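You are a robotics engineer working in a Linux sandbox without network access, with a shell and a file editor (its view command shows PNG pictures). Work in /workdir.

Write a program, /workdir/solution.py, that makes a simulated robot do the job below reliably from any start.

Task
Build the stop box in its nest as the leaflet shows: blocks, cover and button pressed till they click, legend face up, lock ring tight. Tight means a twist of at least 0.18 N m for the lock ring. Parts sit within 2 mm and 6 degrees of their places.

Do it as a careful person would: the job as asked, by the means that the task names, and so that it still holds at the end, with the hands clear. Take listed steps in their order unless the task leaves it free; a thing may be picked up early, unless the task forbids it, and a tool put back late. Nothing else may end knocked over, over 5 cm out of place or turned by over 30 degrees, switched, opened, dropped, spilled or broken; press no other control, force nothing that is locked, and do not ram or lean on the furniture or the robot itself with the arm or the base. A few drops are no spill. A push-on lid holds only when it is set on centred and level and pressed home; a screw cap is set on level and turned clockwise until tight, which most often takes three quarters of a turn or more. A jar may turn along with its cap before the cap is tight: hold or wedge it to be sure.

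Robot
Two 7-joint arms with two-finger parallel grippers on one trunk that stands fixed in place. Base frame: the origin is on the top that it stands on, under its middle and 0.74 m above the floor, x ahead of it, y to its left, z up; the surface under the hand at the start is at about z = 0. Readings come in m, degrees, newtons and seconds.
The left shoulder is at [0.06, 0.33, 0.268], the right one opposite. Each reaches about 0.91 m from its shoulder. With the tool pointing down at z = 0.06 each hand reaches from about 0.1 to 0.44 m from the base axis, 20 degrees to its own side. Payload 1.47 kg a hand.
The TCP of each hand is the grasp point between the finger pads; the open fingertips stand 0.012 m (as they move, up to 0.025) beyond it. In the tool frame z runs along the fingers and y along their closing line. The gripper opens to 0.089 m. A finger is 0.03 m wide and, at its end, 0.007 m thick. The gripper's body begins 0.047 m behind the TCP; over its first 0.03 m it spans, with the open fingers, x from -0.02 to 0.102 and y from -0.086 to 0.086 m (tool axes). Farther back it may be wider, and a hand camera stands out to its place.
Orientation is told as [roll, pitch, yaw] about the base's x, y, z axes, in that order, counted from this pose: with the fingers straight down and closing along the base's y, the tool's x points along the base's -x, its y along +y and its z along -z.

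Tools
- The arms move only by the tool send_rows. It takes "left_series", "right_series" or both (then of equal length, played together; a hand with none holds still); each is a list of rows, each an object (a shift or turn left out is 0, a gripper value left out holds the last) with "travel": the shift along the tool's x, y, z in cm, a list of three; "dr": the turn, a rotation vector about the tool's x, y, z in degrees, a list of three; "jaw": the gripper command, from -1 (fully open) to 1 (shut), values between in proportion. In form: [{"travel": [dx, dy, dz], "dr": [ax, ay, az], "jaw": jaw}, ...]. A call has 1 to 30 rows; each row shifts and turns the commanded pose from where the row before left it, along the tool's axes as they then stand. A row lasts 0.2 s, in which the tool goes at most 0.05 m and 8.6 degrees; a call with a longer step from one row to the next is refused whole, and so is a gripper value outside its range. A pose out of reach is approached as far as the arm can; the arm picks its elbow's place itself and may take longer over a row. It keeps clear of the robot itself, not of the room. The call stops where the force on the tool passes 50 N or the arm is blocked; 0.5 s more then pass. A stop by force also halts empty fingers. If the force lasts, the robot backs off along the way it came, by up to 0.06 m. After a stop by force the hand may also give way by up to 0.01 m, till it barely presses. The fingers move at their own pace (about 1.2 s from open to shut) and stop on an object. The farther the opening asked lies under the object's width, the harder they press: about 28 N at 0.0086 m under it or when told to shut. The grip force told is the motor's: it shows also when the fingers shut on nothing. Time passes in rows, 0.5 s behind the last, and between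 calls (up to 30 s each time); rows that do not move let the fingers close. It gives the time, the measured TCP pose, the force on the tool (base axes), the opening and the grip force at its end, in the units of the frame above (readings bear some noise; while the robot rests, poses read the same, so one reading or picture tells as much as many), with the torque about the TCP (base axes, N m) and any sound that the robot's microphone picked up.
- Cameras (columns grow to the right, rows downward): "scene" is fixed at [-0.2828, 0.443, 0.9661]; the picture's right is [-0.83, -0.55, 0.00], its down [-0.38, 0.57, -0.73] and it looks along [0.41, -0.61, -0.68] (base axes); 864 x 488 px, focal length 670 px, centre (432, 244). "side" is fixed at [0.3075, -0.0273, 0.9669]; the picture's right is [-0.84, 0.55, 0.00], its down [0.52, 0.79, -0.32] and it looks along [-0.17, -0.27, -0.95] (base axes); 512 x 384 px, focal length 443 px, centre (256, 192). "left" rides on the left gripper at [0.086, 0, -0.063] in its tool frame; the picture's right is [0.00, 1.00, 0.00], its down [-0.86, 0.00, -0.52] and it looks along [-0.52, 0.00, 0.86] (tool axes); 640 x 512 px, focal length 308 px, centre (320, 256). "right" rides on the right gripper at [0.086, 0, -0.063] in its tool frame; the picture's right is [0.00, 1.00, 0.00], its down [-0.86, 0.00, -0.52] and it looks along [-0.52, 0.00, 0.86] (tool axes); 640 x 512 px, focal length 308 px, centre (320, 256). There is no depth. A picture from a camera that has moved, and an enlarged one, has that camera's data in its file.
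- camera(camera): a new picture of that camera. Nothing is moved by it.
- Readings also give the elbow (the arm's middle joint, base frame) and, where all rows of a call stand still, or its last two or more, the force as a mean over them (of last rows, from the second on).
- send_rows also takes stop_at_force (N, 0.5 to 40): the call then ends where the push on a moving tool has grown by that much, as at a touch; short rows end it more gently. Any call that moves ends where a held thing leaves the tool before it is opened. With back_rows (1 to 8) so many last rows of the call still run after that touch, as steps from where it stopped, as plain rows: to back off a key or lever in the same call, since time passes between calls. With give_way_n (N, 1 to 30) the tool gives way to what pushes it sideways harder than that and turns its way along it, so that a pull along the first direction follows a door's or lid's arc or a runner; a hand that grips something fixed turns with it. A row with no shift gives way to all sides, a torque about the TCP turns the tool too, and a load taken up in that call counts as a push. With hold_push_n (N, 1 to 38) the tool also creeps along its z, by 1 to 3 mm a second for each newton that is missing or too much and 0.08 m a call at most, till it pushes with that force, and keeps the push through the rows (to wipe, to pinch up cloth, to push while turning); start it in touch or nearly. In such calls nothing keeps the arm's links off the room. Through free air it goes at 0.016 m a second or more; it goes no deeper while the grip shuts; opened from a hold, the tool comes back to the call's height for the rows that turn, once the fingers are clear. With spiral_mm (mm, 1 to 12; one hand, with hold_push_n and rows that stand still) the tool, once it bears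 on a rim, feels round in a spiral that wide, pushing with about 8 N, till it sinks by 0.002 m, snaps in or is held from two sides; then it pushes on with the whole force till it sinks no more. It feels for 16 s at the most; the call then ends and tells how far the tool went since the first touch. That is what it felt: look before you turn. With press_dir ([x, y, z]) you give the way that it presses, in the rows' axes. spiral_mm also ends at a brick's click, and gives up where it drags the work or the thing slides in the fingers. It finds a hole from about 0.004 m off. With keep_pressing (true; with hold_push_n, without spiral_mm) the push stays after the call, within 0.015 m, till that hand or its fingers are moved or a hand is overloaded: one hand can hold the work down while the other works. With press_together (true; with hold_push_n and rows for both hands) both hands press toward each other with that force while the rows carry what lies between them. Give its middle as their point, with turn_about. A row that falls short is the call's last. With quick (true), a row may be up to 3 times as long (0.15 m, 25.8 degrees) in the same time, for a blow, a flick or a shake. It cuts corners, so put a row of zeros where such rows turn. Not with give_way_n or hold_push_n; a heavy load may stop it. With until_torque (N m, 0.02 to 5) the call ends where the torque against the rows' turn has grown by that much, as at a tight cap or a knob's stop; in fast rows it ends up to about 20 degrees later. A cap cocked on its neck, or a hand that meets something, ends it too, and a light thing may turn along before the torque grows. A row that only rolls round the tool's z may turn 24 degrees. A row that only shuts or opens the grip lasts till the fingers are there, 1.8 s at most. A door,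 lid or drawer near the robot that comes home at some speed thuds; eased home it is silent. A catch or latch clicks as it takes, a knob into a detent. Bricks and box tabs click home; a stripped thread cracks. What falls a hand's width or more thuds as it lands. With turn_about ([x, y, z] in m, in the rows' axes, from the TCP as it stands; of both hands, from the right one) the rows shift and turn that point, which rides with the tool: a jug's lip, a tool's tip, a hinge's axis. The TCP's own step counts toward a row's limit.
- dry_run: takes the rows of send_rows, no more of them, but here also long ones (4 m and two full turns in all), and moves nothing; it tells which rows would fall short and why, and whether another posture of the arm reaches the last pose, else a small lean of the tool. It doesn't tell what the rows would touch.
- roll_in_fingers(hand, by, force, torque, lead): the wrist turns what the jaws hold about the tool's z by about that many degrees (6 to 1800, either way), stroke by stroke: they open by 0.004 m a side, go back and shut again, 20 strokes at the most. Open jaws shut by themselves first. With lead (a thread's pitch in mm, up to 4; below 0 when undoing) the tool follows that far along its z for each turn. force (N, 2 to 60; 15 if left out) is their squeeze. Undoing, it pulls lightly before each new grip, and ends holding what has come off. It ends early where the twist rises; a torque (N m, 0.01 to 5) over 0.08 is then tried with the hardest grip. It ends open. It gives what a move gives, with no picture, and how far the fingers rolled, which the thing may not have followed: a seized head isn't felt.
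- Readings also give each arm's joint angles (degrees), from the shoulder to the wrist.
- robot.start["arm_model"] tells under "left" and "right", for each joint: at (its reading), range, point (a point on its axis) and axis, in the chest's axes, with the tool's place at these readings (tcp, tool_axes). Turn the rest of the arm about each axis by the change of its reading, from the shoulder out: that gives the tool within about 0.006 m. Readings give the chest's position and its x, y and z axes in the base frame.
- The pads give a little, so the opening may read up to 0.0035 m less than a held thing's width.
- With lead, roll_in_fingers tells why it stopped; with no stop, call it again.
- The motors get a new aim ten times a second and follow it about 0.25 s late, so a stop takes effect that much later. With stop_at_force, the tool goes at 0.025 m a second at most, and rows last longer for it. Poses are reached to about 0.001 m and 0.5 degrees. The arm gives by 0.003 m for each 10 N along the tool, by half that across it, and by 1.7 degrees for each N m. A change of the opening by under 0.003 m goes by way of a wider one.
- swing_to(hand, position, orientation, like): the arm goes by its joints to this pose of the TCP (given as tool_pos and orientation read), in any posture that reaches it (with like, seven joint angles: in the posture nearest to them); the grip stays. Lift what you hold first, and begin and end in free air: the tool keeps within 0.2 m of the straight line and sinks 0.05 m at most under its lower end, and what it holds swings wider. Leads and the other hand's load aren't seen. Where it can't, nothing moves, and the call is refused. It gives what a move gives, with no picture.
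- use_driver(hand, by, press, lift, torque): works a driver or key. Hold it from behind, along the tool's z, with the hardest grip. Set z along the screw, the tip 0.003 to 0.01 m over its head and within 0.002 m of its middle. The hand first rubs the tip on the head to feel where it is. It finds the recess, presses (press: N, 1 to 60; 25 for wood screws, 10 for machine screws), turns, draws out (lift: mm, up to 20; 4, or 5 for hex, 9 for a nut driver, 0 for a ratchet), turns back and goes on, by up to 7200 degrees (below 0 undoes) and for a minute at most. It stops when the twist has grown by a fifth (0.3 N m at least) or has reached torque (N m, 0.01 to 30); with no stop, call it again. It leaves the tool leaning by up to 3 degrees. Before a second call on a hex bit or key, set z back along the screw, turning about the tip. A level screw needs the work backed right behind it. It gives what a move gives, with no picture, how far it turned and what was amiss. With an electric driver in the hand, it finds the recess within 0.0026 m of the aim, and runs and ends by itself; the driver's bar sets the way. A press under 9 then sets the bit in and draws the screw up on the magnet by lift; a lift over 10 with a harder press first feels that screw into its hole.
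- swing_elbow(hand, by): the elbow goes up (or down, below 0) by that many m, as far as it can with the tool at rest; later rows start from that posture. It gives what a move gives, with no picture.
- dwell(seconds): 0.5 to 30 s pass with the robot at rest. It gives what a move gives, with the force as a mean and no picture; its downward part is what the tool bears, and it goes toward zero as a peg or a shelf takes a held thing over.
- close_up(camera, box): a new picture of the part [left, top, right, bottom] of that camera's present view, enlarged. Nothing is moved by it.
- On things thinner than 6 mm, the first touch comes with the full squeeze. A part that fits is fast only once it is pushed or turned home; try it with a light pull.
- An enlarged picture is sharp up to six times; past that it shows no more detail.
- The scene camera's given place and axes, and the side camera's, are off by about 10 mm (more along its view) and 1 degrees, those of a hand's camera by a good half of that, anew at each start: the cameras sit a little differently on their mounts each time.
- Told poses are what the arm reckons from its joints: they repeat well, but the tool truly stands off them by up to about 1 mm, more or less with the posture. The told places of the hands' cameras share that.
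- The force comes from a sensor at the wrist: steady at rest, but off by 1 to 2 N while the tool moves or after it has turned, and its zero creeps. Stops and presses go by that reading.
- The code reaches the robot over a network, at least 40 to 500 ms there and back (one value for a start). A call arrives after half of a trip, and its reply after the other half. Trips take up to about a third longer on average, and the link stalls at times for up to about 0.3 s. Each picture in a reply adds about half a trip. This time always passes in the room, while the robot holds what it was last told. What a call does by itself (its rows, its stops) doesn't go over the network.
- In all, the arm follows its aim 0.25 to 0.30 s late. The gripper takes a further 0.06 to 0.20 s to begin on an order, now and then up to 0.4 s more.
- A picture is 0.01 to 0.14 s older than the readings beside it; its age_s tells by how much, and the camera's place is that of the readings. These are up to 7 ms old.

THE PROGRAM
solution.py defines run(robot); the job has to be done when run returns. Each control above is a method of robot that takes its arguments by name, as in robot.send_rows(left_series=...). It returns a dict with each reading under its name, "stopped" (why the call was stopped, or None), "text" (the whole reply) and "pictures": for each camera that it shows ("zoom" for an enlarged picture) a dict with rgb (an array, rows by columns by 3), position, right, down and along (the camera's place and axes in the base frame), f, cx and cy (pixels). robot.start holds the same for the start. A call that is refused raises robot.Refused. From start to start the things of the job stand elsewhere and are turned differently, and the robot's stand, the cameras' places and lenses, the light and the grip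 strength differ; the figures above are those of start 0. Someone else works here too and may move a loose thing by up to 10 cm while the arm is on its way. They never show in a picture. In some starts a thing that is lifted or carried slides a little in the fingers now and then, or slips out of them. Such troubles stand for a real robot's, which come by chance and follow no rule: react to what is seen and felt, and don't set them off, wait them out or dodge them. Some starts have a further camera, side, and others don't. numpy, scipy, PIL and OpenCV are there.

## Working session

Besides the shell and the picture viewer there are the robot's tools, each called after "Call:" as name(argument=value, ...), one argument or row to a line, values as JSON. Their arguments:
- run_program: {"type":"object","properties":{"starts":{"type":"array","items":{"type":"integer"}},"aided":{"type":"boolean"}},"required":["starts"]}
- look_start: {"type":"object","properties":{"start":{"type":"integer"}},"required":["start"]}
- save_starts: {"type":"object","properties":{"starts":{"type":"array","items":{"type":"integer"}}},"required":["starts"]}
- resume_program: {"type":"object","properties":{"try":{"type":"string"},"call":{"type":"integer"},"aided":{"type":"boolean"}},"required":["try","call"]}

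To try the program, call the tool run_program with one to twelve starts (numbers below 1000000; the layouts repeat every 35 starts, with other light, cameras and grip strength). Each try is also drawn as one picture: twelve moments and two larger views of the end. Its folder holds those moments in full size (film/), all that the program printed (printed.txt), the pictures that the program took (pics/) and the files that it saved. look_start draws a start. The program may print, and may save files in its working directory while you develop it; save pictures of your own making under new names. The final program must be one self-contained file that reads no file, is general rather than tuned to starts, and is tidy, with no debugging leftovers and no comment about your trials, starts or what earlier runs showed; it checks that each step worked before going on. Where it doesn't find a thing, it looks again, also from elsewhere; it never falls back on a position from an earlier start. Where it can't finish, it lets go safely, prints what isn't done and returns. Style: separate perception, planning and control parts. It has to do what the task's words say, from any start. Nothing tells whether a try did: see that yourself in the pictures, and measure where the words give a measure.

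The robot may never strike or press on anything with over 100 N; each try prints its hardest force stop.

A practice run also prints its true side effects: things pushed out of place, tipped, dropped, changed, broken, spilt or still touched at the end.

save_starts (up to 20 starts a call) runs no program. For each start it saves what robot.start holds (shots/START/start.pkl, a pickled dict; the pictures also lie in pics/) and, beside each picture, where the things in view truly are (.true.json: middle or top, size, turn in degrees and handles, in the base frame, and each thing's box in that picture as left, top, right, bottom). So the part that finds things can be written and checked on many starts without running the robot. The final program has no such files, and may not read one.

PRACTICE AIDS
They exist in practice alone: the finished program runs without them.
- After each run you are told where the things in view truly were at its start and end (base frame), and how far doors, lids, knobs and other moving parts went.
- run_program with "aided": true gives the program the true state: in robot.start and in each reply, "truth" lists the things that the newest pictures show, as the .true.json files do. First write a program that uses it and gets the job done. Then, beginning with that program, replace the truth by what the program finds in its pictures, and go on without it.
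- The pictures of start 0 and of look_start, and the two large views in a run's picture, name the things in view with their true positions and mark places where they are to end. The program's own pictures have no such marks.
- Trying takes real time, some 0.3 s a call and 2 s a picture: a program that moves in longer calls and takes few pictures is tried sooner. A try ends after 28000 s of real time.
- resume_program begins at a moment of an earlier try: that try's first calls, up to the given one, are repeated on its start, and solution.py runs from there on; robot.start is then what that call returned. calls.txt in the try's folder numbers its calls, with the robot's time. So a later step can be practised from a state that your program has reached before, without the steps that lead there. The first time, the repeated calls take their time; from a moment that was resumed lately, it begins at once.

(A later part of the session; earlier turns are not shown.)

```bash
cd /workdir; sed -n '/^GRASP/,/^PUT/p' runs/045_start163/log.txt | grep -v "^   option\|^   marks\|^view" | cut -c1-190 | head -64
```

```text
GRASP red block right [ 154.11 -293.45    6.05  132.12] lean 90 tool [ 171.31 -307.95   27.51   37.76] tilt 31 43 59 False cost 67
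    255.6 r send_ 1 [ 169.2 -400.8  205.3   90. ] F [ 0.8 -0.8  0.2] tz 0.04 gap 59.5 0.0 J [ -57    2  162 -151]
    259.2 r swing 0 [ 285.2 -257.7  150.    37.8] F [ 0.9  0.2 -1.3] tz -0.04 gap 59.5 0.1 J [-13   1 144 -10]
    260.4 r swing 0 [ 199.7 -285.9  150.2   37.9] F [ 0.8  0.5 -1.3] tz -0.03 gap 59.5 0.1 J [-34   1 160  -9]
    261.7 r send_ 3 [ 200.1 -285.8   82.    37.8] F [ 0.8  0.2 -1.4] tz -0.05 gap 59.5 0.1 J [-22   1 165  -8]
GRASP red block right [ 154.11 -293.45    6.05  132.12] lean 90 tool [ 183.39 -331.25   28.23  127.76] tilt 30 34 50 False cost 56
    264.6 r send_ 3 [ 199.9 -286.   150.4   37.9] F [ 0.7  0.3 -1.5] tz -0.04 gap 59.5 0.0 J [-34   1 160 -10]
    265.8 r send_ 1 [ 199.8 -286.   150.2   37.9] F [ 0.8  0.2 -1.3] tz -0.04 gap 50.4 0.1 J [-34   1 160 -10]
    269.6 r swing 0 [ 205.1 -358.4  150.2  127.6] F [ 1.2 -1.1  0.6] tz 0.0 gap 50.4 0.0 J [ -38   -2  163 -160]
    271.0 r send_ 3 [ 204.8 -358.6   83.1  127.6] F [ 1.4 -1.3  0.6] tz 0.01 gap 50.4 0.0 J [ -27   -3  169 -163]
GRASP red block right [ 154.11 -293.45    6.05  132.12] lean 90 tool [ 179.52 -326.26   28.25  -52.24] tilt 31 34 50 False cost 22
    272.8 r send_ 3 [ 204.9 -358.8  150.   127.6] F [ 1.3 -1.2  0.5] tz 0.01 gap 50.4 0.1 J [ -38   -2  163 -160]
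    277.2 r swing 0 [ 201.6 -354.7  149.8  -52.1] F [ 1.3 -0.3 -1.1] tz 0.05 gap 50.4 0.0 J [-38   0 163  18]
    278.5 r send_ 3 [ 201.6 -354.6   83.1  -52.1] F [ 1.2 -0.1 -1.4] tz 0.05 gap 50.4 0.1 J [-27   0 169  15]
GRASP red block right [ 154.11 -293.45    6.05  132.12] lean 90 tool [ 179.56 -326.32   27.62  127.76] tilt 45 34 50 False cost 42
    280.7 r send_ 3 [ 201.4 -354.6  150.4  -52.1] F [ 1.3 -0.4 -1.3] tz 0.04 gap 50.4 0.1 J [-38   0 163  19]
    285.2 r swing 0 [ 210.2 -364.8  149.9  127.7] F [ 1.5 -1.6  0.7] tz 0.0 gap 50.4 0.0 J [ -18   -3  153 -166]
    286.5 r send_ 3 [ 209.4 -365.5   82.7  127.6] F [ 1.7 -1.4  0.8] tz 0.02 gap 50.4 0.1 J [  -7   -3  157 -170]
GRASP red block right [ 154.11 -293.45    6.05  132.12] lean 90 tool [ 179.14 -325.78   28.23  127.76] tilt 30 34 50 False cost 52
    288.9 r send_ 3 [ 209.8 -365.5  150.1  127.6] F [ 1.4 -1.6  0.8] tz -0.01 gap 50.4 0.1 J [ -19   -4  153 -166]
    290.2 r swing 0 [ 200.9 -353.6  149.4  127.9] F [ 1.3 -1.1  0.5] tz 0.0 gap 50.4 0.0 J [ -39    0  164 -161]
    291.5 r send_ 3 [ 200.7 -353.2   83.2  127.8] F [ 1.5 -1.1  0.4] tz 0.02 gap 50.4 0.0 J [ -28   -1  170 -163]
GRASP red block right [ 154.11 -293.45    6.05  132.12] lean 90 tool [ 179.52 -326.26   28.25  -52.24] tilt 31 34 50 False cost 62
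    294.6 r send_ 3 [ 200.4 -353.2  149.7  127.8] F [ 1.2 -1.2  0.3] tz -0.01 gap 50.4 0.1 J [ -40   -2  164 -160]
    298.9 r swing 0 [ 201.8 -354.5  149.6  -52.3] F [ 1.5 -0.4 -1.1] tz 0.06 gap 50.4 0.0 J [-38   0 163  19]
    300.2 r send_ 3 [ 201.3 -354.3   82.7  -52.2] F [ 1.1  0.  -1.3] tz 0.05 gap 50.4 0.0 J [-27   0 169  16]
GRASP red block right [ 154.11 -293.45    6.05  132.12] lean 90 tool [ 171.31 -307.95   27.51   37.76] tilt 31 43 59 False cost 67
    303.7 r send_ 3 [ 201.8 -354.7  150.   -52.3] F [ 1.3 -0.5 -1.3] tz 0.04 gap 50.4 0.0 J [-38   0 163  19]
    304.8 r send_ 1 [ 201.8 -354.7  149.9  -52.3] F [ 1.3 -0.3 -1.2] tz 0.05 gap 59.5 0.0 J [-38   0 163  19]
    306.7 r swing 0 [ 200.4 -285.8  149.9   37.8] F [ 0.8  0.  -1.5] tz -0.06 gap 59.5 0.0 J [-33   1 160  -9]
    308.1 r send_ 3 [ 199.5 -286.1   83.1   37.6] F [ 0.6  0.1 -1.4] tz -0.04 gap 59.5 0.0 J [-23   1 166  -8]
    311.1 r dwell 0 [ 199.3 -286.1   82.8   37.6] F [ 0.5  0.2 -1.5] tz -0.03 gap 59.5 0.1 J [-23   1 166  -8]
    312.0 r send_ 1 [ 199.3 -286.1   82.8   37.6] F [ 0.7  0.1 -1.5] tz -0.04 gap 59.5 0.0 J [-23   1 166  -8]
    315.7 r send_ 15 [ 171.4 -307.7   27.3   37.6] F [ 0.  -0.1  0.1] tz 0.0 gap 59.5 0.0 J [-17   0 174  -7]
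    317.1 r send_ 1 [ 171.8 -307.2   28.    37.6] F [0.  1.2 2.1] tz -0.02 gap 43.9 26.5 J [-17   0 174  -7]
    318.4 r send_ 3 [ 171.1 -307.4   32.1   37.6] F [ 0.1  0.  -0.2] tz 0.0 gap 43.9 26.1 J [-18   0 174  -7]
    320.1 r send_ 5 [ 200.4 -285.6   82.5   37.7] F [ 0.2  0.  -0.1] tz -0.01 gap 43.9 26.9 J [-23   1 166  -8]
    321.5 r send_ 3 [ 199.5 -285.7  150.    37.7] F [ 0.   0.2 -0.2] tz 0.0 gap 43.9 26.3 J [-34   1 160  -9]
    323.1 r swing 0 [204.9 -37.  150.1  59.8] F [-0.2 -0.4  0.6] tz -0.01 gap 43.9 25.9 J [-22   1 152   3]
    324.4 r send_ 3 [204.3 -37.5  80.1  59.8] F [-0.1 -0.3  0.7] tz 0.0 gap 43.9 26.9 J [-12   2 157   3]
    326.8 r send_ 8 [204.7 -37.7  43.3  59.8] F [ 0.  -0.2 -0.2] tz 0.0 gap 43.9 26.8 J [ -4   3 158   4]
    328.7 r send_ 8 [204.5 -37.3  34.   59.8] F [-0.3  0.   0.6] tz -0.01 gap 43.9 26.5 J [ -2   3 158   4] stopped in row 7 (right hand): the force on the tool changed by as much as was ask
    329.9 r send_ 1 [204.4 -37.3  33.9  59.8] F [-0.1  0.1  0.2] tz -0.01 gap 58.8 0.1 J [ -2   3 158   4]
PUT ASIDE [188.75 -20.62  12.31  59.8 ] lean 90 False
GRASP red block right [189.22 -19.4    6.05 -15.79] lean 90 tool [211.25 -32.44  26.94 -30.62] tilt 15 34 50 False cost 14
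    354.2 r send_ 2 [220.4 -31.9 150.7 180. ] F [ 1.1 -0.5  1.6] tz -0.03 gap 88.8 0.1 J [ -16   -1  147 -127]
    355.9 r send_ 1 [220.4 -32.  150.3 180. ] F [ 1.  -0.7  1.3] tz -0.02 gap 50.1 0.0 J [ -16   -1  147 -127]
    360.6 r swing 0 [227.3 -41.4 150.1 -30.5] F [ 0.3 -0.1 -0.5] tz 0.0 gap 50.1 0.2 J [-19   4 150  69]
    362.0 r send_ 3 [226.8 -42.2  81.5 -30.4] F [ 0.2 -0.2 -0.6] tz 0.0 gap 50.1 0.0 J [ -9   4 154  63]
    363.9 r dwell 0 [227.  -42.1  82.  -30.4] F [ 0.4 -0.1 -0.4] tz 0.01 gap 50.1 0.1 J [ -9   4 154  63]
    364.8 r send_ 1 [226.9 -42.1  82.  -30.4] F [ 0.3 -0.1 -0.4] tz 0.01 gap 50.1 0.1 J [ -9   4 154  63]
    367.9 r send_ 12 [210.9 -32.5  27.4 -30.4] F [-0.2  0.1  0. ] tz 0.0 gap 50.1 0.1 J [  2   7 155  58]
    369.3 r send_ 1 [210.9 -32.6  27.5 -30.4] F [-0.2 -0.1  0.4] tz 0.0 gap 34.1 25.5 J [  2   7 155  58]
    370.6 r send_ 3 [211.2 -32.3  31.7 -30.4] F [ 0.   0.  -0.5] tz 0.01 gap 34.1 25.8 J [  1   7 155  59]
    372.2 r send_ 5 [226.5 -41.8  82.2 -30.4] F [ 0.2  0.  -0.3] tz 0.01 gap 34.1 25.3 J [ -9   5 154  63]
    374.9 r send_ 8 [226.8 -42.2 260.1 -30.4] F [ 0.1  0.  -0.3] tz 0.0 gap 34.1 26.0 J [-27   2 138  74]
refused 2 [188.31 -27.08 260.   -80.  ] [ 82.57  26.23  -0.    93.64 -21.59 129.28 160.39]
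    376.8 r swing 0 [195.7 -51.8 260.2 -46. ] F [-0.9  0.8  0.1] tz 0.1 gap 34.1 26.0 J [ -1   4 113 117]
refused 1 [188.31 -27.08 260.   -80.  ] [ 82.57  26.23  -0.    93.64 -21.59 129.28 160.39]
    378.2 r swing 0 [194.9 -45.9 259.6 -50.3] F [-1.7  0.8  0.8] tz 0.19 gap 34.1 24.7 J [ 13  -1 103 138]
refused 0 [188.31 -27.08 260.   -80.  ] [ 82.57  26.23  -0.    93.64 -21.59 129.28 160.39]
refused 2 [188.31 -27.08 260.   -80.  ] [ 82.57  26.23  -0.    93.64 -21.59 129.28 160.39]
    379.5 r swing 0 [192.8 -37.8 259.7 -57.4] F [-2.   0.7  1.3] tz 0.26 gap 34.1 25.3 J [ 20   0  98 150]
refused 1 [188.31 -27.08 260.   -80.  ] [ 82.57  26.23  -0.    93.64 -21.59 129.28 160.39]
```

```bash
cd /workdir; wc -l src/*.py; cat dev/build.sh; cat src/00_head.py src/10_shapes.py src/20_view.py
```

```text
   125 src/00_head.py
   151 src/10_shapes.py
   224 src/20_view.py
   133 src/25_kinds.py
    99 src/30_find.py
    53 src/35_room.py
   162 src/36_measure.py
   212 src/37_locate.py
    70 src/40_chain.py
   280 src/45_plan.py
   153 src/50_arm.py
   322 src/60_hands.py
   310 src/70_job.py
  2294 total
#!/bin/bash
# build.sh [final | tail.py]
cd /workdir
if [ "$1" = final ]; then cat src/[0-9]*.py | grep -v '  #D$' > solution.py; else cat src/[0-9]*.py dev/log.py $1 > solution.py; fi
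python3 -m py_compile solution.py
"""Builds the emergency stop box in its nest.

Lengths are in mm and angles in degrees; only the class Arm speaks the robot's units.
A pose is a 4 x 4 matrix, in the base frame unless its name says otherwise.
"""
import heapq
import re
from collections import Counter
from dataclasses import dataclass
from functools import cached_property, partial
from itertools import combinations, islice, product
from operator import itemgetter

import cv2
import numpy as np
from scipy import ndimage
from scipy.optimize import linear_sum_assignment
from scipy.spatial import ConvexHull, cKDTree
from scipy.spatial.transform import Rotation

SCORE = itemgetter(0)  # of a pair that begins with its score


# ======================================================================================
# Geometry
# ======================================================================================

def shift(x=0.0, y=0.0, z=0.0):
    pose = np.eye(4)
    pose[:3, 3] = x, y, z
    return pose


def turn(x=0.0, y=0.0, z=0.0):
    """The turn given by a rotation vector."""
    pose = np.eye(4)
    pose[:3, :3] = cv2.Rodrigues(np.radians([x, y, z]))[0]
    return pose


def motion(vector):
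    """A shift followed by a turn, from six numbers."""
    return shift(*vector[:3]) @ turn(*vector[3:6])


def inverse(pose):
    back = np.eye(4)
    back[:3, :3] = pose[:3, :3].T
    back[:3, 3] = -pose[:3, :3].T @ pose[:3, 3]
    return back


def moved(pose, points):
    return np.asarray(points, float) @ pose[:3, :3].T + pose[:3, 3]


def turn_between(first, second):
    """The rotation vector from one pose to another, in the axes of the first."""
    return Rotation.from_matrix(first[:3, :3].T @ second[:3, :3]).as_rotvec(degrees=True)


def angle_between(first, second):
    return np.linalg.norm(turn_between(first, second))


def distance(first, second):
    return np.linalg.norm(first[:3, 3] - second[:3, 3])


def apart(first, second):
    """The distance of two points as seen from above."""
    return np.hypot(first[0] - second[0], first[1] - second[1])


def blend(first, second, share):
    between = first @ turn(*turn_between(first, second) * share)
    between[:3, 3] += (second[:3, 3] - first[:3, 3]) * share
    return between


def heading(pose):
    return np.degrees(np.arctan2(pose[1, 0], pose[0, 0]))


def lean(pose):
    """How far a pose's z axis is from straight up."""
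    return np.degrees(np.arccos(np.clip(pose[2, 2], -1, 1)))


def wrap(angle, period=360):
    return (angle + period / 2) % period - period / 2


def box(xs, ys, zs, chamfer=0.0):
    """The corners of a box, given by its two limits along each axis."""
    corners = np.array([(x, y, z) for x in xs for y in ys for z in zs], float)
    if not chamfer:
        return corners
    inward = np.sign(corners.mean(0) - corners) * chamfer
    return np.vstack([corners + inward * (1 - axis) for axis in np.eye(3)])


def lathe(*profile, sides=48):
    """The corners of a body round the z axis, from (radius, height) pairs."""
    angles = np.linspace(0, 2 * np.pi, sides, endpoint=False)
    return np.array([(r * np.cos(a), r * np.sin(a), z) for r, z in profile for a in angles])


def at_height(pose, height):
    return shift(z=height - pose[2, 3]) @ pose


def stood(pose):
    """The nearest pose that stands upright on the table."""
    return shift(*pose[:2, 3]) @ turn(z=heading(pose))


POINT_DOWN = turn(y=180)


def hand_at(x, y, z, side, tilt=0.0):
    """The tool pointing down with its camera toward side; a tilt leans the wrist the camera's way."""
    return shift(x, y, z) @ turn(z=side) @ turn(y=tilt) @ turn(z=180) @ POINT_DOWN


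# ======================================================================================
# Shapes of the parts and of the hand
# ======================================================================================

class Solid:
    """A union of convex pieces that tells which of its edges an eye sees.

    Blank pieces hide edges but have none of their own. Marks are further edges, each a closed or
    open line of points with the direction that it faces. A bore is given by its two rims.
    """

    def __init__(self, pieces, blanks=(), marks=(), bore=(), creases=False, spacing=1.5):
        self.pieces = list(pieces) + list(blanks)
        self.bore = bore
        self.corners = np.vstack(self.pieces)
        self.middle = (self.corners.min(0) + self.corners.max(0)) / 2
        self.radius = np.linalg.norm(self.corners - self.middle, axis=1).max()
        hulls = [ConvexHull(piece) for piece in self.pieces]
        self.planes = [np.unique(hull.equations.round(6), axis=0) for hull in hulls]
        lines = [line for hull in hulls[:len(pieces)] for line in self._hull_edges(hull, creases)]
        for points, facing in marks:
            points = np.asarray(points, float)
            lines += [(a, b, facing, facing, True) for a, b in zip(points, points[1:])]
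        samples = []
        for a, b, left, right, sharp in lines:
            length = np.linalg.norm(b - a)
            count = int(round(length / spacing + 0.2))
            samples += [np.r_[a + (b - a) * (i + 0.5) / count, (b - a) / length, left, right, sharp]
                        for i in range(count)]
        self.samples = np.array(samples).reshape(-1, 13)

    @staticmethod
    def _hull_edges(hull, creases):
        for face, neighbours in enumerate(hull.neighbors):
            for other in neighbours[neighbours > face]:
                left, right = hull.equations[[face, other], :3]
                if left @ right < 0.9999:
                    a, b = hull.points[np.intersect1d(hull.simplices[face], hull.simplices[other])]
                    yield a, b, left, right, creases and left @ right < 0.6

    @cached_property
    def cloud(self):
        """Points that fill the solid."""
        points = [self.corners]
        for piece, planes in zip(self.pieces, self.planes):
            steps = [slice(low + 0.1, high - 0.1, 1j * (2 + (high - low) // 5))
                     for low, high in zip(piece.min(0), piece.max(0))]
            grid = np.mgrid[tuple(steps)].reshape(3, -1).T
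            points.append(grid[(grid @ planes[:, :3].T + planes[:, 3]).max(1) < 0])
        return np.vstack(points)

    def crossed(self, points, eye):
        """For each line of sight: whether the solid lies before the point, and whether behind it."""
        before, behind = np.zeros((2, len(points)), bool)
        for planes in self.planes:
            height = points @ planes[:, :3].T + planes[:, 3] + 0.05
            slope = (eye - points) @ planes[:, :3].T + 1e-12
            reach = -height / slope
            enter = np.where(slope < 0, reach, -np.inf).max(1)
            leave = np.where(slope > 0, reach, np.inf).min(1)
            before |= (enter < leave) & (leave > 0)
            behind |= (enter < leave) & (leave <= 0)
        return before, behind

    def edges(self, eye):
        """Points on the visible edges, their directions, their outward normals, which are outline."""
        points, along, left, right = (self.samples[:, i:i + 3] for i in (0, 3, 6, 9))
        sight = eye - points
        sight /= np.linalg.norm(sight, axis=1, keepdims=True)
        faces = np.stack([(left * sight).sum(1), (right * sight).sum(1)])
        contour = faces.prod(0) < 0
        chosen = np.flatnonzero(contour | (faces.min(0) > 0.15) & (self.samples[:, 12] > 0))
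        before, behind = self.crossed(points[chosen], eye)
        chosen, behind = chosen[~before], behind[~before]
        return points[chosen], along[chosen], (left + right)[chosen], contour[chosen] & ~behind


UP = (0, 0, 1)


def circle(radius, height):
    points = lathe((radius, height))
    return np.vstack([points, points[:1]])


def along_x(points):
    return moved(turn(y=90), points)


def rim_marks():
    """The edges of the base's rim: the inner ones, and the outer ones as seen from across the base."""
    marks = []
    for wall in (turn(z=angle) for angle in (0, 90, 180, 270)):
        for ends in ((-28, -13), (13, 28)):
            marks.append((moved(wall, [(31.15, y, 36) for y in ends]), UP))
            marks.append((moved(wall, [(34.15, y, 36) for y in ends]), moved(wall, (-0.93, 0, -0.37))))
    return marks


def slot_marks():
    """The sides of the slot, on both faces of its wall and across the rim."""
    marks = []
    for y in (-10, 10):
        marks += [([(31, y, 20), (31, y, 35)], (-1, 0, 0)), ([(34, y, 20), (34, y, 35)], (1, 0, 0)),
                  ([(31, y, 36), (34, y, 36)], UP)]
    return marks


# Each part stands on z = 0 of its own frame. The base's frame lies on the table under its middle,
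# with x toward the slot; the gland's lies under its groove, with x toward its nose.
BLOCK = Solid([box((-6.05, 6.05), (-17.1, 17.1), (0, 40.4), 1.1)], blanks=[box((-2.5, 2.5), (-4, 4), (39, 44))])
GLAND = Solid([box((-4.7, -1.7), (-13.1, 13.1), (0, 20.7)), box((1.7, 4.7), (-13.1, 13.1), (0, 20.7)),
               along_x(lathe((11.65, 4.7), (11.65, 21), sides=6) @ turn(z=30)[:3, :3]) + (0, 0, 10.1),
               along_x(lathe((8.7, 21), (8.7, 26), (3.7, 29.2), sides=32)) + (0, 0, 10.1)],
              blanks=[box((-1.8, 1.8), (-9.7, 9.7), (0, 20.7))], creases=True)
COVER = Solid([box((-34.15, 34.15), (-34.15, 34.15), (5.2, 33.4), 1.5),
               lathe((11.1, 33.4), (11.1, 45.6), (10.1, 47), sides=32)],
              blanks=[lathe((5, 47), (5, 61), sides=12)])
LEGEND = Solid([lathe((28.7, 0), (29.25, 0.55), (29.25, 2.35), (28.7, 2.9), sides=72)],
               bore=(circle(11.3, 0), circle(11.3, 2.9)))
RING = Solid([lathe((16.1, 0), (16.1, 10))], marks=[(circle(12.4, 10), UP), (circle(12.4, 0), (0, 0, -1))],
             bore=(circle(10, 0), circle(10, 10)), creases=True)
BUTTON = Solid([lathe((20.2, 12.5), (20.2, 21.5), (15, 26.5), (8, 27.7), (2, 28), sides=64),
                lathe((10.4, 0), (10.4, 12.5), sides=32)])
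WALLS = [moved(turn(z=angle), box((31, 34.5), (-34.5, 34.5), (6, 36))) for angle in (0, 90, 180, 270)]
NEST = Solid([box((-55.35, 55.35), (-55.35, 55.35), (0, 6))],
             blanks=[*WALLS, box((-40, 40), (-40, 40), (6, 16))], spacing=3)
STAND = Solid([], blanks=[box((-28, 28), (-28, 28), (0, 7)), lathe((16, 7), (16, 16), sides=12),
                          lathe((11, 16), (11, 22), sides=12)])
RIM = Solid([], blanks=[box((-30, 30), (-30, 30), (6, 7))], marks=rim_marks(), spacing=2)
SLOT = Solid([], blanks=[box((-30, 30), (-30, 30), (6, 7))], marks=slot_marks(), spacing=1)
TRUNK = Solid([], blanks=[lathe((50, 0), (50, 62), sides=24), box((-60, 78), (-26, 26), (100, 127)),
                          lathe((20, 0), (20, 600), sides=12)])

FULL_GAP = 88.7
CAMERA_MOUNT = shift(86, 0, -63) @ turn(y=-31.16) @ turn(z=90)


def fingertip(gap):
    """How far the fingertips stand beyond the TCP: they swing on links of 55 mm."""
    return np.sqrt(55 ** 2 - (35.47 - (FULL_GAP - gap) / 2) ** 2) - 31.04


def fingers(gap):
    """The two fingers in the tool's frame."""
    tip, inner = fingertip(gap), gap / 2
    one = [box((-14.5, 14.5), (inner, inner + 6), (tip - 37, tip)),
           box((-16, 16), (inner + 5, inner + 12), (tip - 45, tip - 16)),
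           box((-18, 18), (inner + 3, inner + 24), (tip - 80, tip - 38))]
    return Solid([], blanks=one + [piece * (1, -1, 1) for piece in one])

# ======================================================================================
# Perception: pictures, and fitting shapes to their edges
# ======================================================================================

BRIGHTNESS = np.full((1, 3), 0.577, np.float32)
HUE = np.array([(1, -1, 0), (0.5, 0.5, -1), (0.12, 0.12, 0.12)], np.float32)


TABLE, RED, GREEN, YELLOW, GREY, WHITE, SHADE, OTHER, HIDDEN, DARK = range(10)


def tints(picture):
    """How bright each pixel is, how pale (against green) and how warm, as logarithms."""
    red, green, blue = np.moveaxis(np.log(picture + 8), -1, 0)
    return green, red + blue - 2 * green, red - blue


def commonest(first, second):
    counts, firsts, seconds = np.histogram2d(first, second, 120, ((-0.8, 0.4), (-0.6, 0.6)))
    row, column = np.unravel_index(ndimage.gaussian_filter(counts, 2).argmax(), counts.shape)
    return firsts[row:row + 2].mean(), seconds[column:column + 2].mean()


class Camera:
    """What has been learnt of a hand's camera: how it sits on the hand, and how it shows colours."""

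    def __init__(self):
        self.mount = CAMERA_MOUNT
        self.calibrated = False
        self.table_tint = self.contrast = None

    def learn_colours(self, views):
        """Notes the tint of the green table, and how far that is from the tint of white things."""
        bright, pale, warm = tints(np.vstack([view.smooth[::2, ::2].reshape(-1, 3) for view in views]))
        brightest = bright + pale / 2 > np.percentile(bright + pale / 2, 93)
        white = commonest(pale[brightest], warm[brightest])
        greenish = (pale < white[0] - 0.09) & (np.abs(warm - white[1]) < 0.15)
        self.table_tint = commonest(pale[greenish], warm[greenish])
        self.contrast = np.clip(white[0] - self.table_tint[0], 0.12, 0.3)

    def colour_classes(self, picture, shadow_width):
        """Names each pixel's colour, relative to the table around it: that undoes wide shadows."""
        bright, pale, warm = tints(picture)
        pale, warm = (pale - self.table_tint[0]) / self.contrast, (warm - self.table_tint[1]) / self.contrast
        likely = (np.abs(pale + 0.45) < 0.95) & (np.abs(warm) < 0.55)
        bright = bright - (np.median(bright[likely]) if likely.any() else bright.mean())
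        weight = ndimage.uniform_filter(likely + 0.005, shadow_width)
        bright, pale, warm = (layer - ndimage.uniform_filter(layer * likely, shadow_width) / weight
                              for layer in (bright, pale, warm))
        grey = (np.abs(pale - 1.4) < 0.85) & (np.abs(warm - 0.3) < 1)
        table = (np.abs(pale) < 0.9) & (np.abs(warm) < 0.7)
        tests = {RED: (pale > 1.6) & (warm > 1.6), GREEN: (pale < -0.8) & (np.abs(warm) < -0.6 * pale),
                 YELLOW: (pale < 1.2) & (warm > np.clip(1.15 - 2 * bright, 0.8, 2.2)),
                 WHITE: grey & (bright > 0.2), DARK: grey & (bright < -0.15) & (warm < 0.33), GREY: grey,
                 SHADE: table & (bright < -0.27), TABLE: table}
        return np.select(list(tests.values()), list(tests), OTHER).astype(np.uint8)


class View:
    """A picture from a hand's camera, with the pose of the tool and the gap of the fingers."""

    def __init__(self, picture, tool, gap, camera):
        self.rgb = np.asarray(picture["rgb"])
        self.smooth = cv2.GaussianBlur(self.rgb.astype(np.float32), (0, 0), 1.0)
        self.size = np.array(self.rgb.shape[1::-1])
        self.focal = picture["f"]
        self.centre = np.array([picture["cx"], picture["cy"]]) - 0.5
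        self.tool, self.gap, self.camera = tool, gap, camera
        self.fingers = fingers(gap)

    @property
    def pose(self):
        return self.tool @ self.camera.mount

    def pixels(self, in_camera):
        return self.centre + self.focal * in_camera[..., :2] / np.maximum(in_camera[..., 2:], 1.0)

    def project(self, points):
        return self.pixels(moved(inverse(self.pose), points))

    def on_level(self, pixels, height):
        """Where the lines of sight through pixels meet a level plane."""
        flat = (np.asarray(pixels, float) - self.centre) / self.focal
        rays = np.concatenate([flat, np.ones_like(flat[..., :1])], -1) @ self.pose[:3, :3].T
        return self.pose[:3, 3] + rays * (height - self.pose[2, 3]) / np.minimum(rays[..., 2:], -1e-6)

    def scale(self, point):
        """Pixels to a millimetre at a point."""
        return self.focal / max(moved(inverse(self.pose), point)[2], 1.0)

    def inside(self, pixels, margin=3):
        return ((pixels >= margin) & (pixels < self.size - margin)).all(-1)

    @cached_property
    def colours(self):
        colours = self.camera.colour_classes(self.smooth, int(60 * self.focal / self.pose[2, 3]))
        colours[grown(self.silhouette(self.fingers, self.tool), 12)] = HIDDEN
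        return colours

    def silhouette(self, solid, pose, corner=(0, 0), size=None, zoom=1.0):
        """The pixels that a solid covers, in the whole picture or in a window of it."""
        place = inverse(self.pose) @ pose

        def filled(*pieces):
            mask = np.zeros((self.size if size is None else size)[::-1], np.uint8)
            for piece in pieces:
                pixels = np.round((self.pixels(moved(place, piece)) * zoom - corner) * 16).astype(np.int32)
                cv2.fillConvexPoly(mask, cv2.convexHull(pixels), 1, cv2.LINE_8, 4)
            return mask > 0

        mask = filled(*solid.pieces)
        return mask & ~(filled(solid.bore[0]) & filled(solid.bore[1])) if solid.bore else mask

    def edges(self, solid, pose, screens=()):
        """The edges of a solid that this view shows. Screens are (solid, pose) pairs that hide what is well behind."""
        eye = self.pose[:3, 3]
        points, along, outward, outline = solid.edges(moved(inverse(pose), eye))
        world = moved(pose, points)
        pixels = self.project(world)
        seen = self.inside(pixels)
        for screen, place, give in [(self.fingers, self.tool, 0), *((*screen, 0.02) for screen in screens)]:
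            back = inverse(place)
            seen &= ~screen.crossed(moved(back, world + give * (eye - world)), moved(back, eye))[0]
        step = self.project(moved(pose, points + 0.1 * along)) - pixels
        normals = step[:, ::-1] * (1, -1) / (np.linalg.norm(step, axis=1, keepdims=True) + 1e-9)
        away = self.project(moved(pose, points + 0.1 * outward)) - pixels
        normals *= np.where((normals * away).sum(1) < 0, -1, 1)[:, None]
        return Edges(points[seen], pixels[seen], normals[seen], outline[seen], seen.mean() if len(seen) else 0)


@dataclass
class Edges:
    points: np.ndarray
    pixels: np.ndarray
    normals: np.ndarray
    outline: np.ndarray
    share_seen: float


def grown(mask, pixels):
    return cv2.distanceTransform((~mask).view(np.uint8), cv2.DIST_L2, 3) <= pixels


def closed(mask, pixels):
    return ~grown(~grown(mask, pixels), pixels)


def sample(image, pixels):
    flat = pixels.reshape(len(pixels), -1, 2).astype(np.float32)
    values = cv2.remap(image, flat[..., 0], flat[..., 1], cv2.INTER_LINEAR, borderMode=cv2.BORDER_REPLICATE)
    return values.reshape(pixels.shape[:-1] + image.shape[2:])


def edge_strengths(view, edges, offsets, channels):
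    """The change of colour across each edge, at these offsets along its normal."""
    steps = np.r_[offsets[0] - 1, offsets[0] - 0.5, offsets, offsets[-1] + 0.5, offsets[-1] + 1]
    across = edges.normals[:, None, None] * steps[:, None, None]
    beside = edges.normals[:, None, None, ::-1] * (1, -1) * np.array([-2.0, 0, 2])[:, None]
    profile = sample(view.smooth, edges.pixels[:, None, None] + across + beside).mean(2) @ channels.T
    return np.linalg.norm(profile[:, 4:] - profile[:, :-4], axis=2)


def find_edges(view, edges, reach, channels):
    """The offset of the clearest edge within reach pixels of each expected one, and whether there is one."""
    offsets = np.arange(-np.ceil(reach) - 1, np.ceil(reach) + 1.1, 0.5)
    strength = edge_strengths(view, edges, offsets, channels)
    peak = (strength[:, 1:-1] >= strength[:, :-2]) & (strength[:, 1:-1] >= strength[:, 2:])
    best = (peak * strength[:, 1:-1] * np.exp(-(offsets[1:-1] / (reach + 1)) ** 2)).argmax(1)
    rows = np.arange(len(best))
    before, top, after = (strength[rows, best + i] for i in range(3))
    fraction = np.clip(0.5 * (before - after) / (before - 2 * top + after - 1e-9), -0.5, 0.5)
    return offsets[best + 1] + 0.5 * fraction, peak[rows, best] & (top > 4)


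@dataclass
class Sight:
    """A solid in a view; place gives its pose in the camera's frame from the unknowns of a fit."""
    view: View
    solid: Solid
    place: object
    channels: np.ndarray
    screens: tuple = ()
    slack: float = 0.12


def fit_edges(sights, spread, reaches, start=None):
    """Finds the unknowns that lay the solids' edges on those of the pictures.

    spread is how far each unknown is expected from zero, reaches how far (mm) edges are sought in each
    round. Returns the unknowns and, for each sight, the share of its edges that were met.
    """
    spread = np.asarray(spread, float)
    unknowns = np.zeros(len(spread)) if start is None else np.array(start, float)

    def measure(sight, reach):
        pose = sight.view.pose @ sight.place(unknowns)
        edges = sight.view.edges(sight.solid, pose, sight.screens)
        if len(edges.points) < 8:
            return None
        scale = sight.view.scale(moved(pose, sight.solid.middle))
        offsets, found = find_edges(sight.view, edges, reach * scale, sight.channels)
        return sight, edges, offsets, found, scale

    for reach in reaches:
        slopes, misses = [np.zeros((0, len(spread)))], [np.zeros(0)]
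        for sight, edges, offsets, found, scale in filter(None, (measure(sight, reach) for sight in sights)):
            tolerance = max(reach * scale / 3, sight.slack * scale, 0.5)
            nudged = [sight.view.pixels(moved(sight.place(unknowns + nudge), edges.points)) - edges.pixels
                      for nudge in 0.01 * np.eye(len(spread))]
            slopes.append((nudged * edges.normals).sum(2).T[found] / 0.01 / tolerance)
            misses.append(offsets[found] / tolerance)
        slopes, misses, step = np.vstack(slopes), np.concatenate(misses), np.zeros(len(spread))
        for _ in range(15):
            weighted = slopes.T * 0.25 / (1 + (misses - slopes @ step) ** 2)
            step = np.linalg.solve(weighted @ slopes + np.diag(spread ** -2.0),
                                   weighted @ misses - unknowns / spread ** 2)
        unknowns = unknowns + step
    shares = []
    for sight in sights:
        target = measure(sight, 0.6)
        shares.append(np.mean(target[3] & (np.abs(target[2]) < 0.35 * target[4] + 0.5)) if target else 0.0)
    return unknowns, shares
```

```bash
cd /workdir; cat src/60_hands.py
```

```text
# ======================================================================================
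# Control: finding, taking and carrying parts
# ======================================================================================

class Unfinished(Exception):
    """The job cannot go on."""


class Mishap(Exception):
    """A step went wrong in a way that allows another try."""


class Hands:
    """Both arms, what is known of the table, and the part that is being carried."""

    def __init__(self, robot):
        readings = dict(robot.start)
        self.arms = {side: Arm(robot, side, readings) for side in ("right", "left")}
        self.planner = Planner({side: arm.chain for side, arm in self.arms.items()})
        self.arm, self.load = self.arms["right"], None
        self.astray = []  # parts that have to be sought, each where it was last seen

    def start(self):
        for arm in self.arms.values():
            arm.follow(at_height(arm.aim, max(380, arm.aim[2, 3])), step=40)
        self.arm = self.arms["left"]
        self.use("right")

    def use(self, side):
        """Parks the arm at work if the other one is to take over."""
        parking = PARKING[self.arm.side]
        if self.arm.side != side and distance(self.arm.aim, parking) > 5 and not self.travel(parking):
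            raise Unfinished(f"the {self.arm.side} arm did not get out of the way")
        self.arm = self.arms[side]

    def move(self, *poses, **options):
        there = self.arm.follow(*poses, **options)
        self.check_load()
        return there

    def rise(self, by):
        self.move(shift(z=by) @ self.arm.aim, step=15)

    def travel(self, goal, gap=None):
        """Goes to a pose by a low route, or else by a higher one; tells whether it got there."""
        if not self.arm.can_reach(goal):
            note("NO REACH", vec(goal))  #D
            return False
        return any(self.swing_over(goal, gap, heights) for heights in (ROUTE_HEIGHTS, ROUTE_HEIGHTS[2:]))

    def swing_over(self, goal, gap, heights):
        """Rises, swings over and comes down to a pose; tells whether it got there."""
        arm = self.arm
        route = self.planner.route(arm.side, arm.aim, arm.joints, goal, max(arm.gap, gap or 0), self.load, heights)
        if route is None:
            note("NO ROUTE", vec(arm.aim), vec(goal))  #D
            return False
        if distance(arm.aim, route[0]) > 3 and not self.move(route[0]) and distance(arm.pose, route[0]) > 25:
            return False
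        if gap is not None and abs(arm.gap - gap) > 2:
            arm.set_gap(gap)
        for pose in route[1:]:
            there = arm.swing(pose)
            self.check_load()
            if not there:
                return False
        return distance(route[-1], goal) < 0.1 or arm.can_follow(goal) and self.move(goal)

    def check_load(self):
        """Notices a part that has slipped out of the fingers."""
        arm, load = self.arm, self.load
        if load and arm.gap < load.width - 4:
            arm.set_gap(0)
            if arm.gap < 2:
                self.astray.append(self.release(load.width + 4))
                note("SLIPPED", load.kind.name)  #D
                raise Mishap(f"the {load.kind.name} slipped out of the fingers")
            load.width, load.upright = arm.gap, False

    def release(self, gap):
        """Opens the fingers and returns the part as they held it."""
        thing = Thing(self.load.kind, self.arm.pose @ self.load.held)
        self.arm.set_gap(gap)
        self.load = None
        return thing

    def views_from(self, stations, around=None, radius=0.0):
        self.use("right")
        return [self.arm.look(around, radius) for station in stations if self.travel(station, FULL_GAP)]

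    def survey(self, kinds):
        """Finds the nest and the parts and maps the room; returns the pose of the nest."""
        camera, planner = self.arm.camera, self.planner
        views = self.views_from(STATIONS) or [self.arm.look()]
        camera.learn_colours(views)
        nest = self.find_nest(views)
        if nest is None:
            views += self.views_from(MORE_STATIONS)
            nest = self.find_nest(views)
        if nest is None:
            raise Unfinished("the nest was not found")
        planner.fixed = [Thing(KINDS["nest"], nest)]
        planner.loose = find_things(views, kinds, planner.fixed)
        if len(planner.loose) < len(kinds):
            views += self.views_from(MORE_STATIONS)
            planner.loose = find_things(views, kinds, planner.fixed)
        missing = Counter(kinds) - Counter(thing.kind for thing in planner.loose)
        self.astray = [Thing(kind, nest) for kind in missing.elements()]
        for thing in planner.loose:
            if thing.pose[2, 3] > 10:
                thing.pose = thing.pose @ turn(z=heading(nest))
                planner.fixed.append(Thing(KINDS["stand"], at_height(thing.pose, 0)))
        planner.room = Room(views, planner.fixed + planner.loose)
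        log_things(self)  #D
        return nest

    def find_nest(self, views):
        """Looks closely at what seems to be the nest, which also tells how the camera sits on the hand."""
        arm = self.arm
        self.planner.room = Room(views, [])
        for _, nest in sorted(candidates(views, KINDS["nest"]), key=SCORE, reverse=True):
            arm.camera.mount, pose, near = CAMERA_MOUNT, nest.pose, []
            side = arm.chain.bearing(pose) + wrap(heading(pose) - arm.chain.bearing(pose), 90)
            for height, radius, sides in ((200, 85, (side - 90, side + 90)), (62, 70, (side + 90, side - 90))):
                stations = [hand_at(*pose[:2, 3], height, side) for side in sides]
                near += self.views_from(stations, moved(pose, (0, 0, 15)), radius)
                pose, share = calibrate(arm.camera, pose, near, views)
                note("calibrate", share, vec(pose), arm.camera.debug)  #D
                if share < 0.5 or len(near) < 2:
                    break
                self.planner.room = Room(views, [Thing(nest.kind, pose)])
            else:
                arm.camera.calibrated = True
                return pose
        return None

    def find(self, seated):
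        """The next loose part of the kind that is to be seated; one that has gone astray comes first."""
        for lost in [thing for thing in self.astray if thing.kind is seated.kind]:
            self.planner.loose.insert(0, self.search(lost, seated))
            self.astray.remove(lost)
            log_things(self)  #D
        return next(thing for thing in self.planner.loose if thing.kind is seated.kind)

    def lose(self, thing):
        self.planner.loose.remove(thing)
        self.astray.append(thing)

    def search(self, lost, seated):
        """Finds a part again. It may lie any way up, and may have dropped onto its seat."""
        planner, kind, finds = self.planner, lost.kind, []
        known = planner.fixed + planner.loose
        last_seen = seated.middle if apart(lost.middle, seated.middle) < 40 else np.r_[lost.middle[:2], 15]

        def look_at(point):
            note("LEAD", kind.name, point)  #D
            close = self.views_from(planner.viewpoints(point, 90, 3), point, kind.solid.radius + 40)
            guesses = [lost.pose, *(perches(seated.pose) if apart(point, seated.middle) < 40 else ())]
            return locate(close, kind, point, known, guesses)

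        for lead in self.leads(kind, last_seen, known):
            score, thing = look_at(lead)
            if 0.9 < score < 1.6 and apart(thing.middle, lead) > 20:
                score, thing = look_at(thing.middle)
            finds.append((score, thing))
            if score > 1.25 or score > 1.1 and is_at(thing, seated.pose):
                break
        score, thing = max(finds, key=SCORE)
        if score < 1.1:
            raise Unfinished(f"the {kind.name} was not found")
        planner.room.forget(thing)
        log_truth(self, kind, thing.pose)  #D
        return thing

    def leads(self, kind, last_seen, known):
        """Points worth a close look: where a part was last seen, then what more and more stations show."""
        room, views, tried = self.planner.room, [], [last_seen]
        yield last_seen
        stations = sorted(STATIONS + MORE_STATIONS, key=lambda station: apart(station[:3, 3], last_seen))
        for station in self.planner.viewpoints(last_seen, 200, 2) + stations:
            views += self.views_from([station])
            for _, point in sorted(strays(views, kind, known), reverse=True,
                                   key=lambda stray: stray[0] / (100 + apart(stray[1], last_seen))):
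                free = room.height_at(point) == 0 or station is stations[-1] and not room.buries(point)
                on_table = point[2] < 45 and free
                on_box = apart(point, self.planner.fixed[0].middle) < 70
                if (on_table or on_box) and in_work_area(point) and all(apart(point, other) > 20 for other in tried):
                    tried.append(point)
                    yield point

    def inspect(self, thing):
        """Measures a part from above, and tells whether it lies about where it was."""
        arm = self.arm
        if thing.exact:
            return True
        view = arm.look(thing.middle, thing.kind.solid.radius + 22)
        if arm.camera.calibrated:
            pose = measure_on_table(view, thing)
        else:
            arm.camera.learn_colours([arm.look()])
            score, pose = settle([view], thing.kind, thing.pose)
            pose = thing.pose if score > LEAST_MATCH and distance(pose, thing.pose) < 15 else None
        if pose is not None:
            thing.pose = pose
            log_truth(self, thing.kind, pose)  #D
        return pose is not None

    def reaches(self, grasp):
        """Whether its arm can come down to a grasp once the other arm is out of the way."""
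        self.use(grasp.side)
        way = [grasp.tool, grasp.hover]
        if distance(self.arm.aim, grasp.hover) > 15:
            way.append(at_height(grasp.hover, ROUTE_HEIGHTS[0]))
        return all(map(self.arm.can_reach, way))

    def approach(self, thing, goal):
        """Brings a hand over a part and returns the grasp that suits it as seen from there."""
        grasp = None
        for _ in range(8):
            earlier = grasp
            grasp = next(filter(self.reaches, islice(self.planner.grasps(thing, goal, earlier), 160)), None)
            if grasp is None:
                if earlier is None:
                    break
                continue
            if earlier and grasp.resembles(earlier):
                return grasp
            note("GRASP", thing.kind.name, grasp.side, vec(thing.pose), "lean %.0f" % lean(thing.pose), "tool", vec(grasp.tool), "tilt %.0f" % (180 - lean(grasp.tool)), grasp.width, grasp.opening, grasp.final, "cost %.0f" % grasp.cost)  #D
            if not (self.travel(grasp.hover, grasp.opening) and self.arm.can_follow(grasp.above(10), grasp.tool)):
                self.planner.failed.append(grasp)
                grasp = None
            elif not self.inspect(thing):
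                self.lose(thing)
                raise Mishap(f"the {thing.kind.name} is no longer where it was")
        raise Unfinished(f"the {thing.kind.name} is out of reach")

    def reach_round(self, thing, grasp):
        """Lowers the open fingers round a part; round a thin one on the table, they feel for the table."""
        arm = self.arm
        if thing.kind.thin and lowest_of_hand(grasp.tool, grasp.width) < 1:
            arm.follow(grasp.hover, gap=grasp.width + 6)
            if arm.follow(grasp.above(5), step=5, stop_at_force=5):
                arm.follow(grasp.above(-4), step=1, stop_at_force=2)
        else:
            arm.follow(grasp.hover, gap=grasp.opening)
            arm.follow(grasp.above(10), grasp.tool, step=5, stop_at_force=5)
        return distance(arm.pose, grasp.tool) < 2.5

    def lifts_box(self, weight):
        """Whether the box hangs on the hand, which would otherwise bear that weight; twice felt, 2 mm apart."""
        arm, fixed = self.arm, self.planner.fixed
        limit = weight + 0.3 + 0.45 * sum(thing.kind.weight for thing in fixed)
        if apart(arm.pose[:3, 3], fixed[0].middle) > 70 or arm.weigh() < limit:
            return False
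        note("HEAVY", -arm.reading("contact_force")[2] - weight, limit - weight)  #D
        self.rise(2)
        return arm.weigh() > limit

    def comes_free(self, grasp, weight):
        """Lifts a gripped part a little, and sets it back if something holds it."""
        start = self.arm.aim
        if self.arm.follow(grasp.above(5), step=2.5, stop_at_force=6) and not self.lifts_box(weight):
            return True
        note("NOT FREE")  #D
        self.arm.follow(start, step=2.5, stop_at_force=6)
        return False

    def pick_up(self, thing, goal=None):
        """Takes a part and lifts it; tells whether it is held in such a way that it can be fitted."""
        grasp = self.approach(thing, goal)
        arm = self.arm
        weight = arm.weigh() + thing.kind.weight
        if self.reach_round(thing, grasp):
            arm.set_gap(grasp.width - 10)
            load = Load(thing, grasp, arm.pose, arm.gap)
            if abs(arm.gap - grasp.width) < 3.2 and self.comes_free(grasp, weight):
                self.planner.loose.remove(thing)
                self.load = load
                self.move(grasp.above(10), grasp.hover, step=15)
                return grasp.final
            arm.set_gap(grasp.opening)
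        arm.follow(grasp.hover, step=15)
        self.planner.failed.append(grasp)
        self.lose(thing)
        raise Mishap(f"the fingers did not get hold of the {thing.kind.name}")

    def put_aside(self):
        """Sets the carried part down on the open table, or else where it was taken from."""
        arm, load = self.arm, self.load
        for tool in self.planner.places(arm.side, load, arm.aim):
            if self.travel(shift(z=45) @ tool) and arm.can_follow(tool):
                if self.move(shift(z=8) @ tool, step=5, stop_at_force=4):
                    self.move(shift(z=-8) @ tool, step=2, stop_at_force=3)
                thing = self.release(load.grasp.opening)
                note("PUT ASIDE", vec(thing.pose), "lean %.0f" % lean(thing.pose), load.upright)  #D
                if load.upright and lean(thing.pose) < 4 and abs(thing.pose[2, 3]) < 4:
                    self.planner.loose.insert(0, Thing(load.kind, stood(thing.pose)))
                else:
                    self.astray.append(thing)
                self.rise(HOVER)
                return
        raise Unfinished(f"there is no place to set the {load.kind.name} down")

    def take_for_flipped(self, thing):
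        """Moves a part to the open table. It looks the same either way up, and counts as upside down from now on."""
        self.planner.loose.insert(0, thing)
        self.pick_up(thing)
        self.put_aside()
        for other in self.planner.loose + self.astray:
            if other.kind is thing.kind:
                other.pose, other.exact = other.pose @ thing.kind.flip, True

    def withdraw(self):
        """Leaves the hands empty and clear of everything."""
        try:
            if self.load:
                self.put_aside()
        except (Unfinished, Mishap) as trouble:
            print(f"While letting go: {trouble}.")
        self.arm.follow(at_height(self.arm.aim, max(260, self.arm.aim[2, 3])))
```

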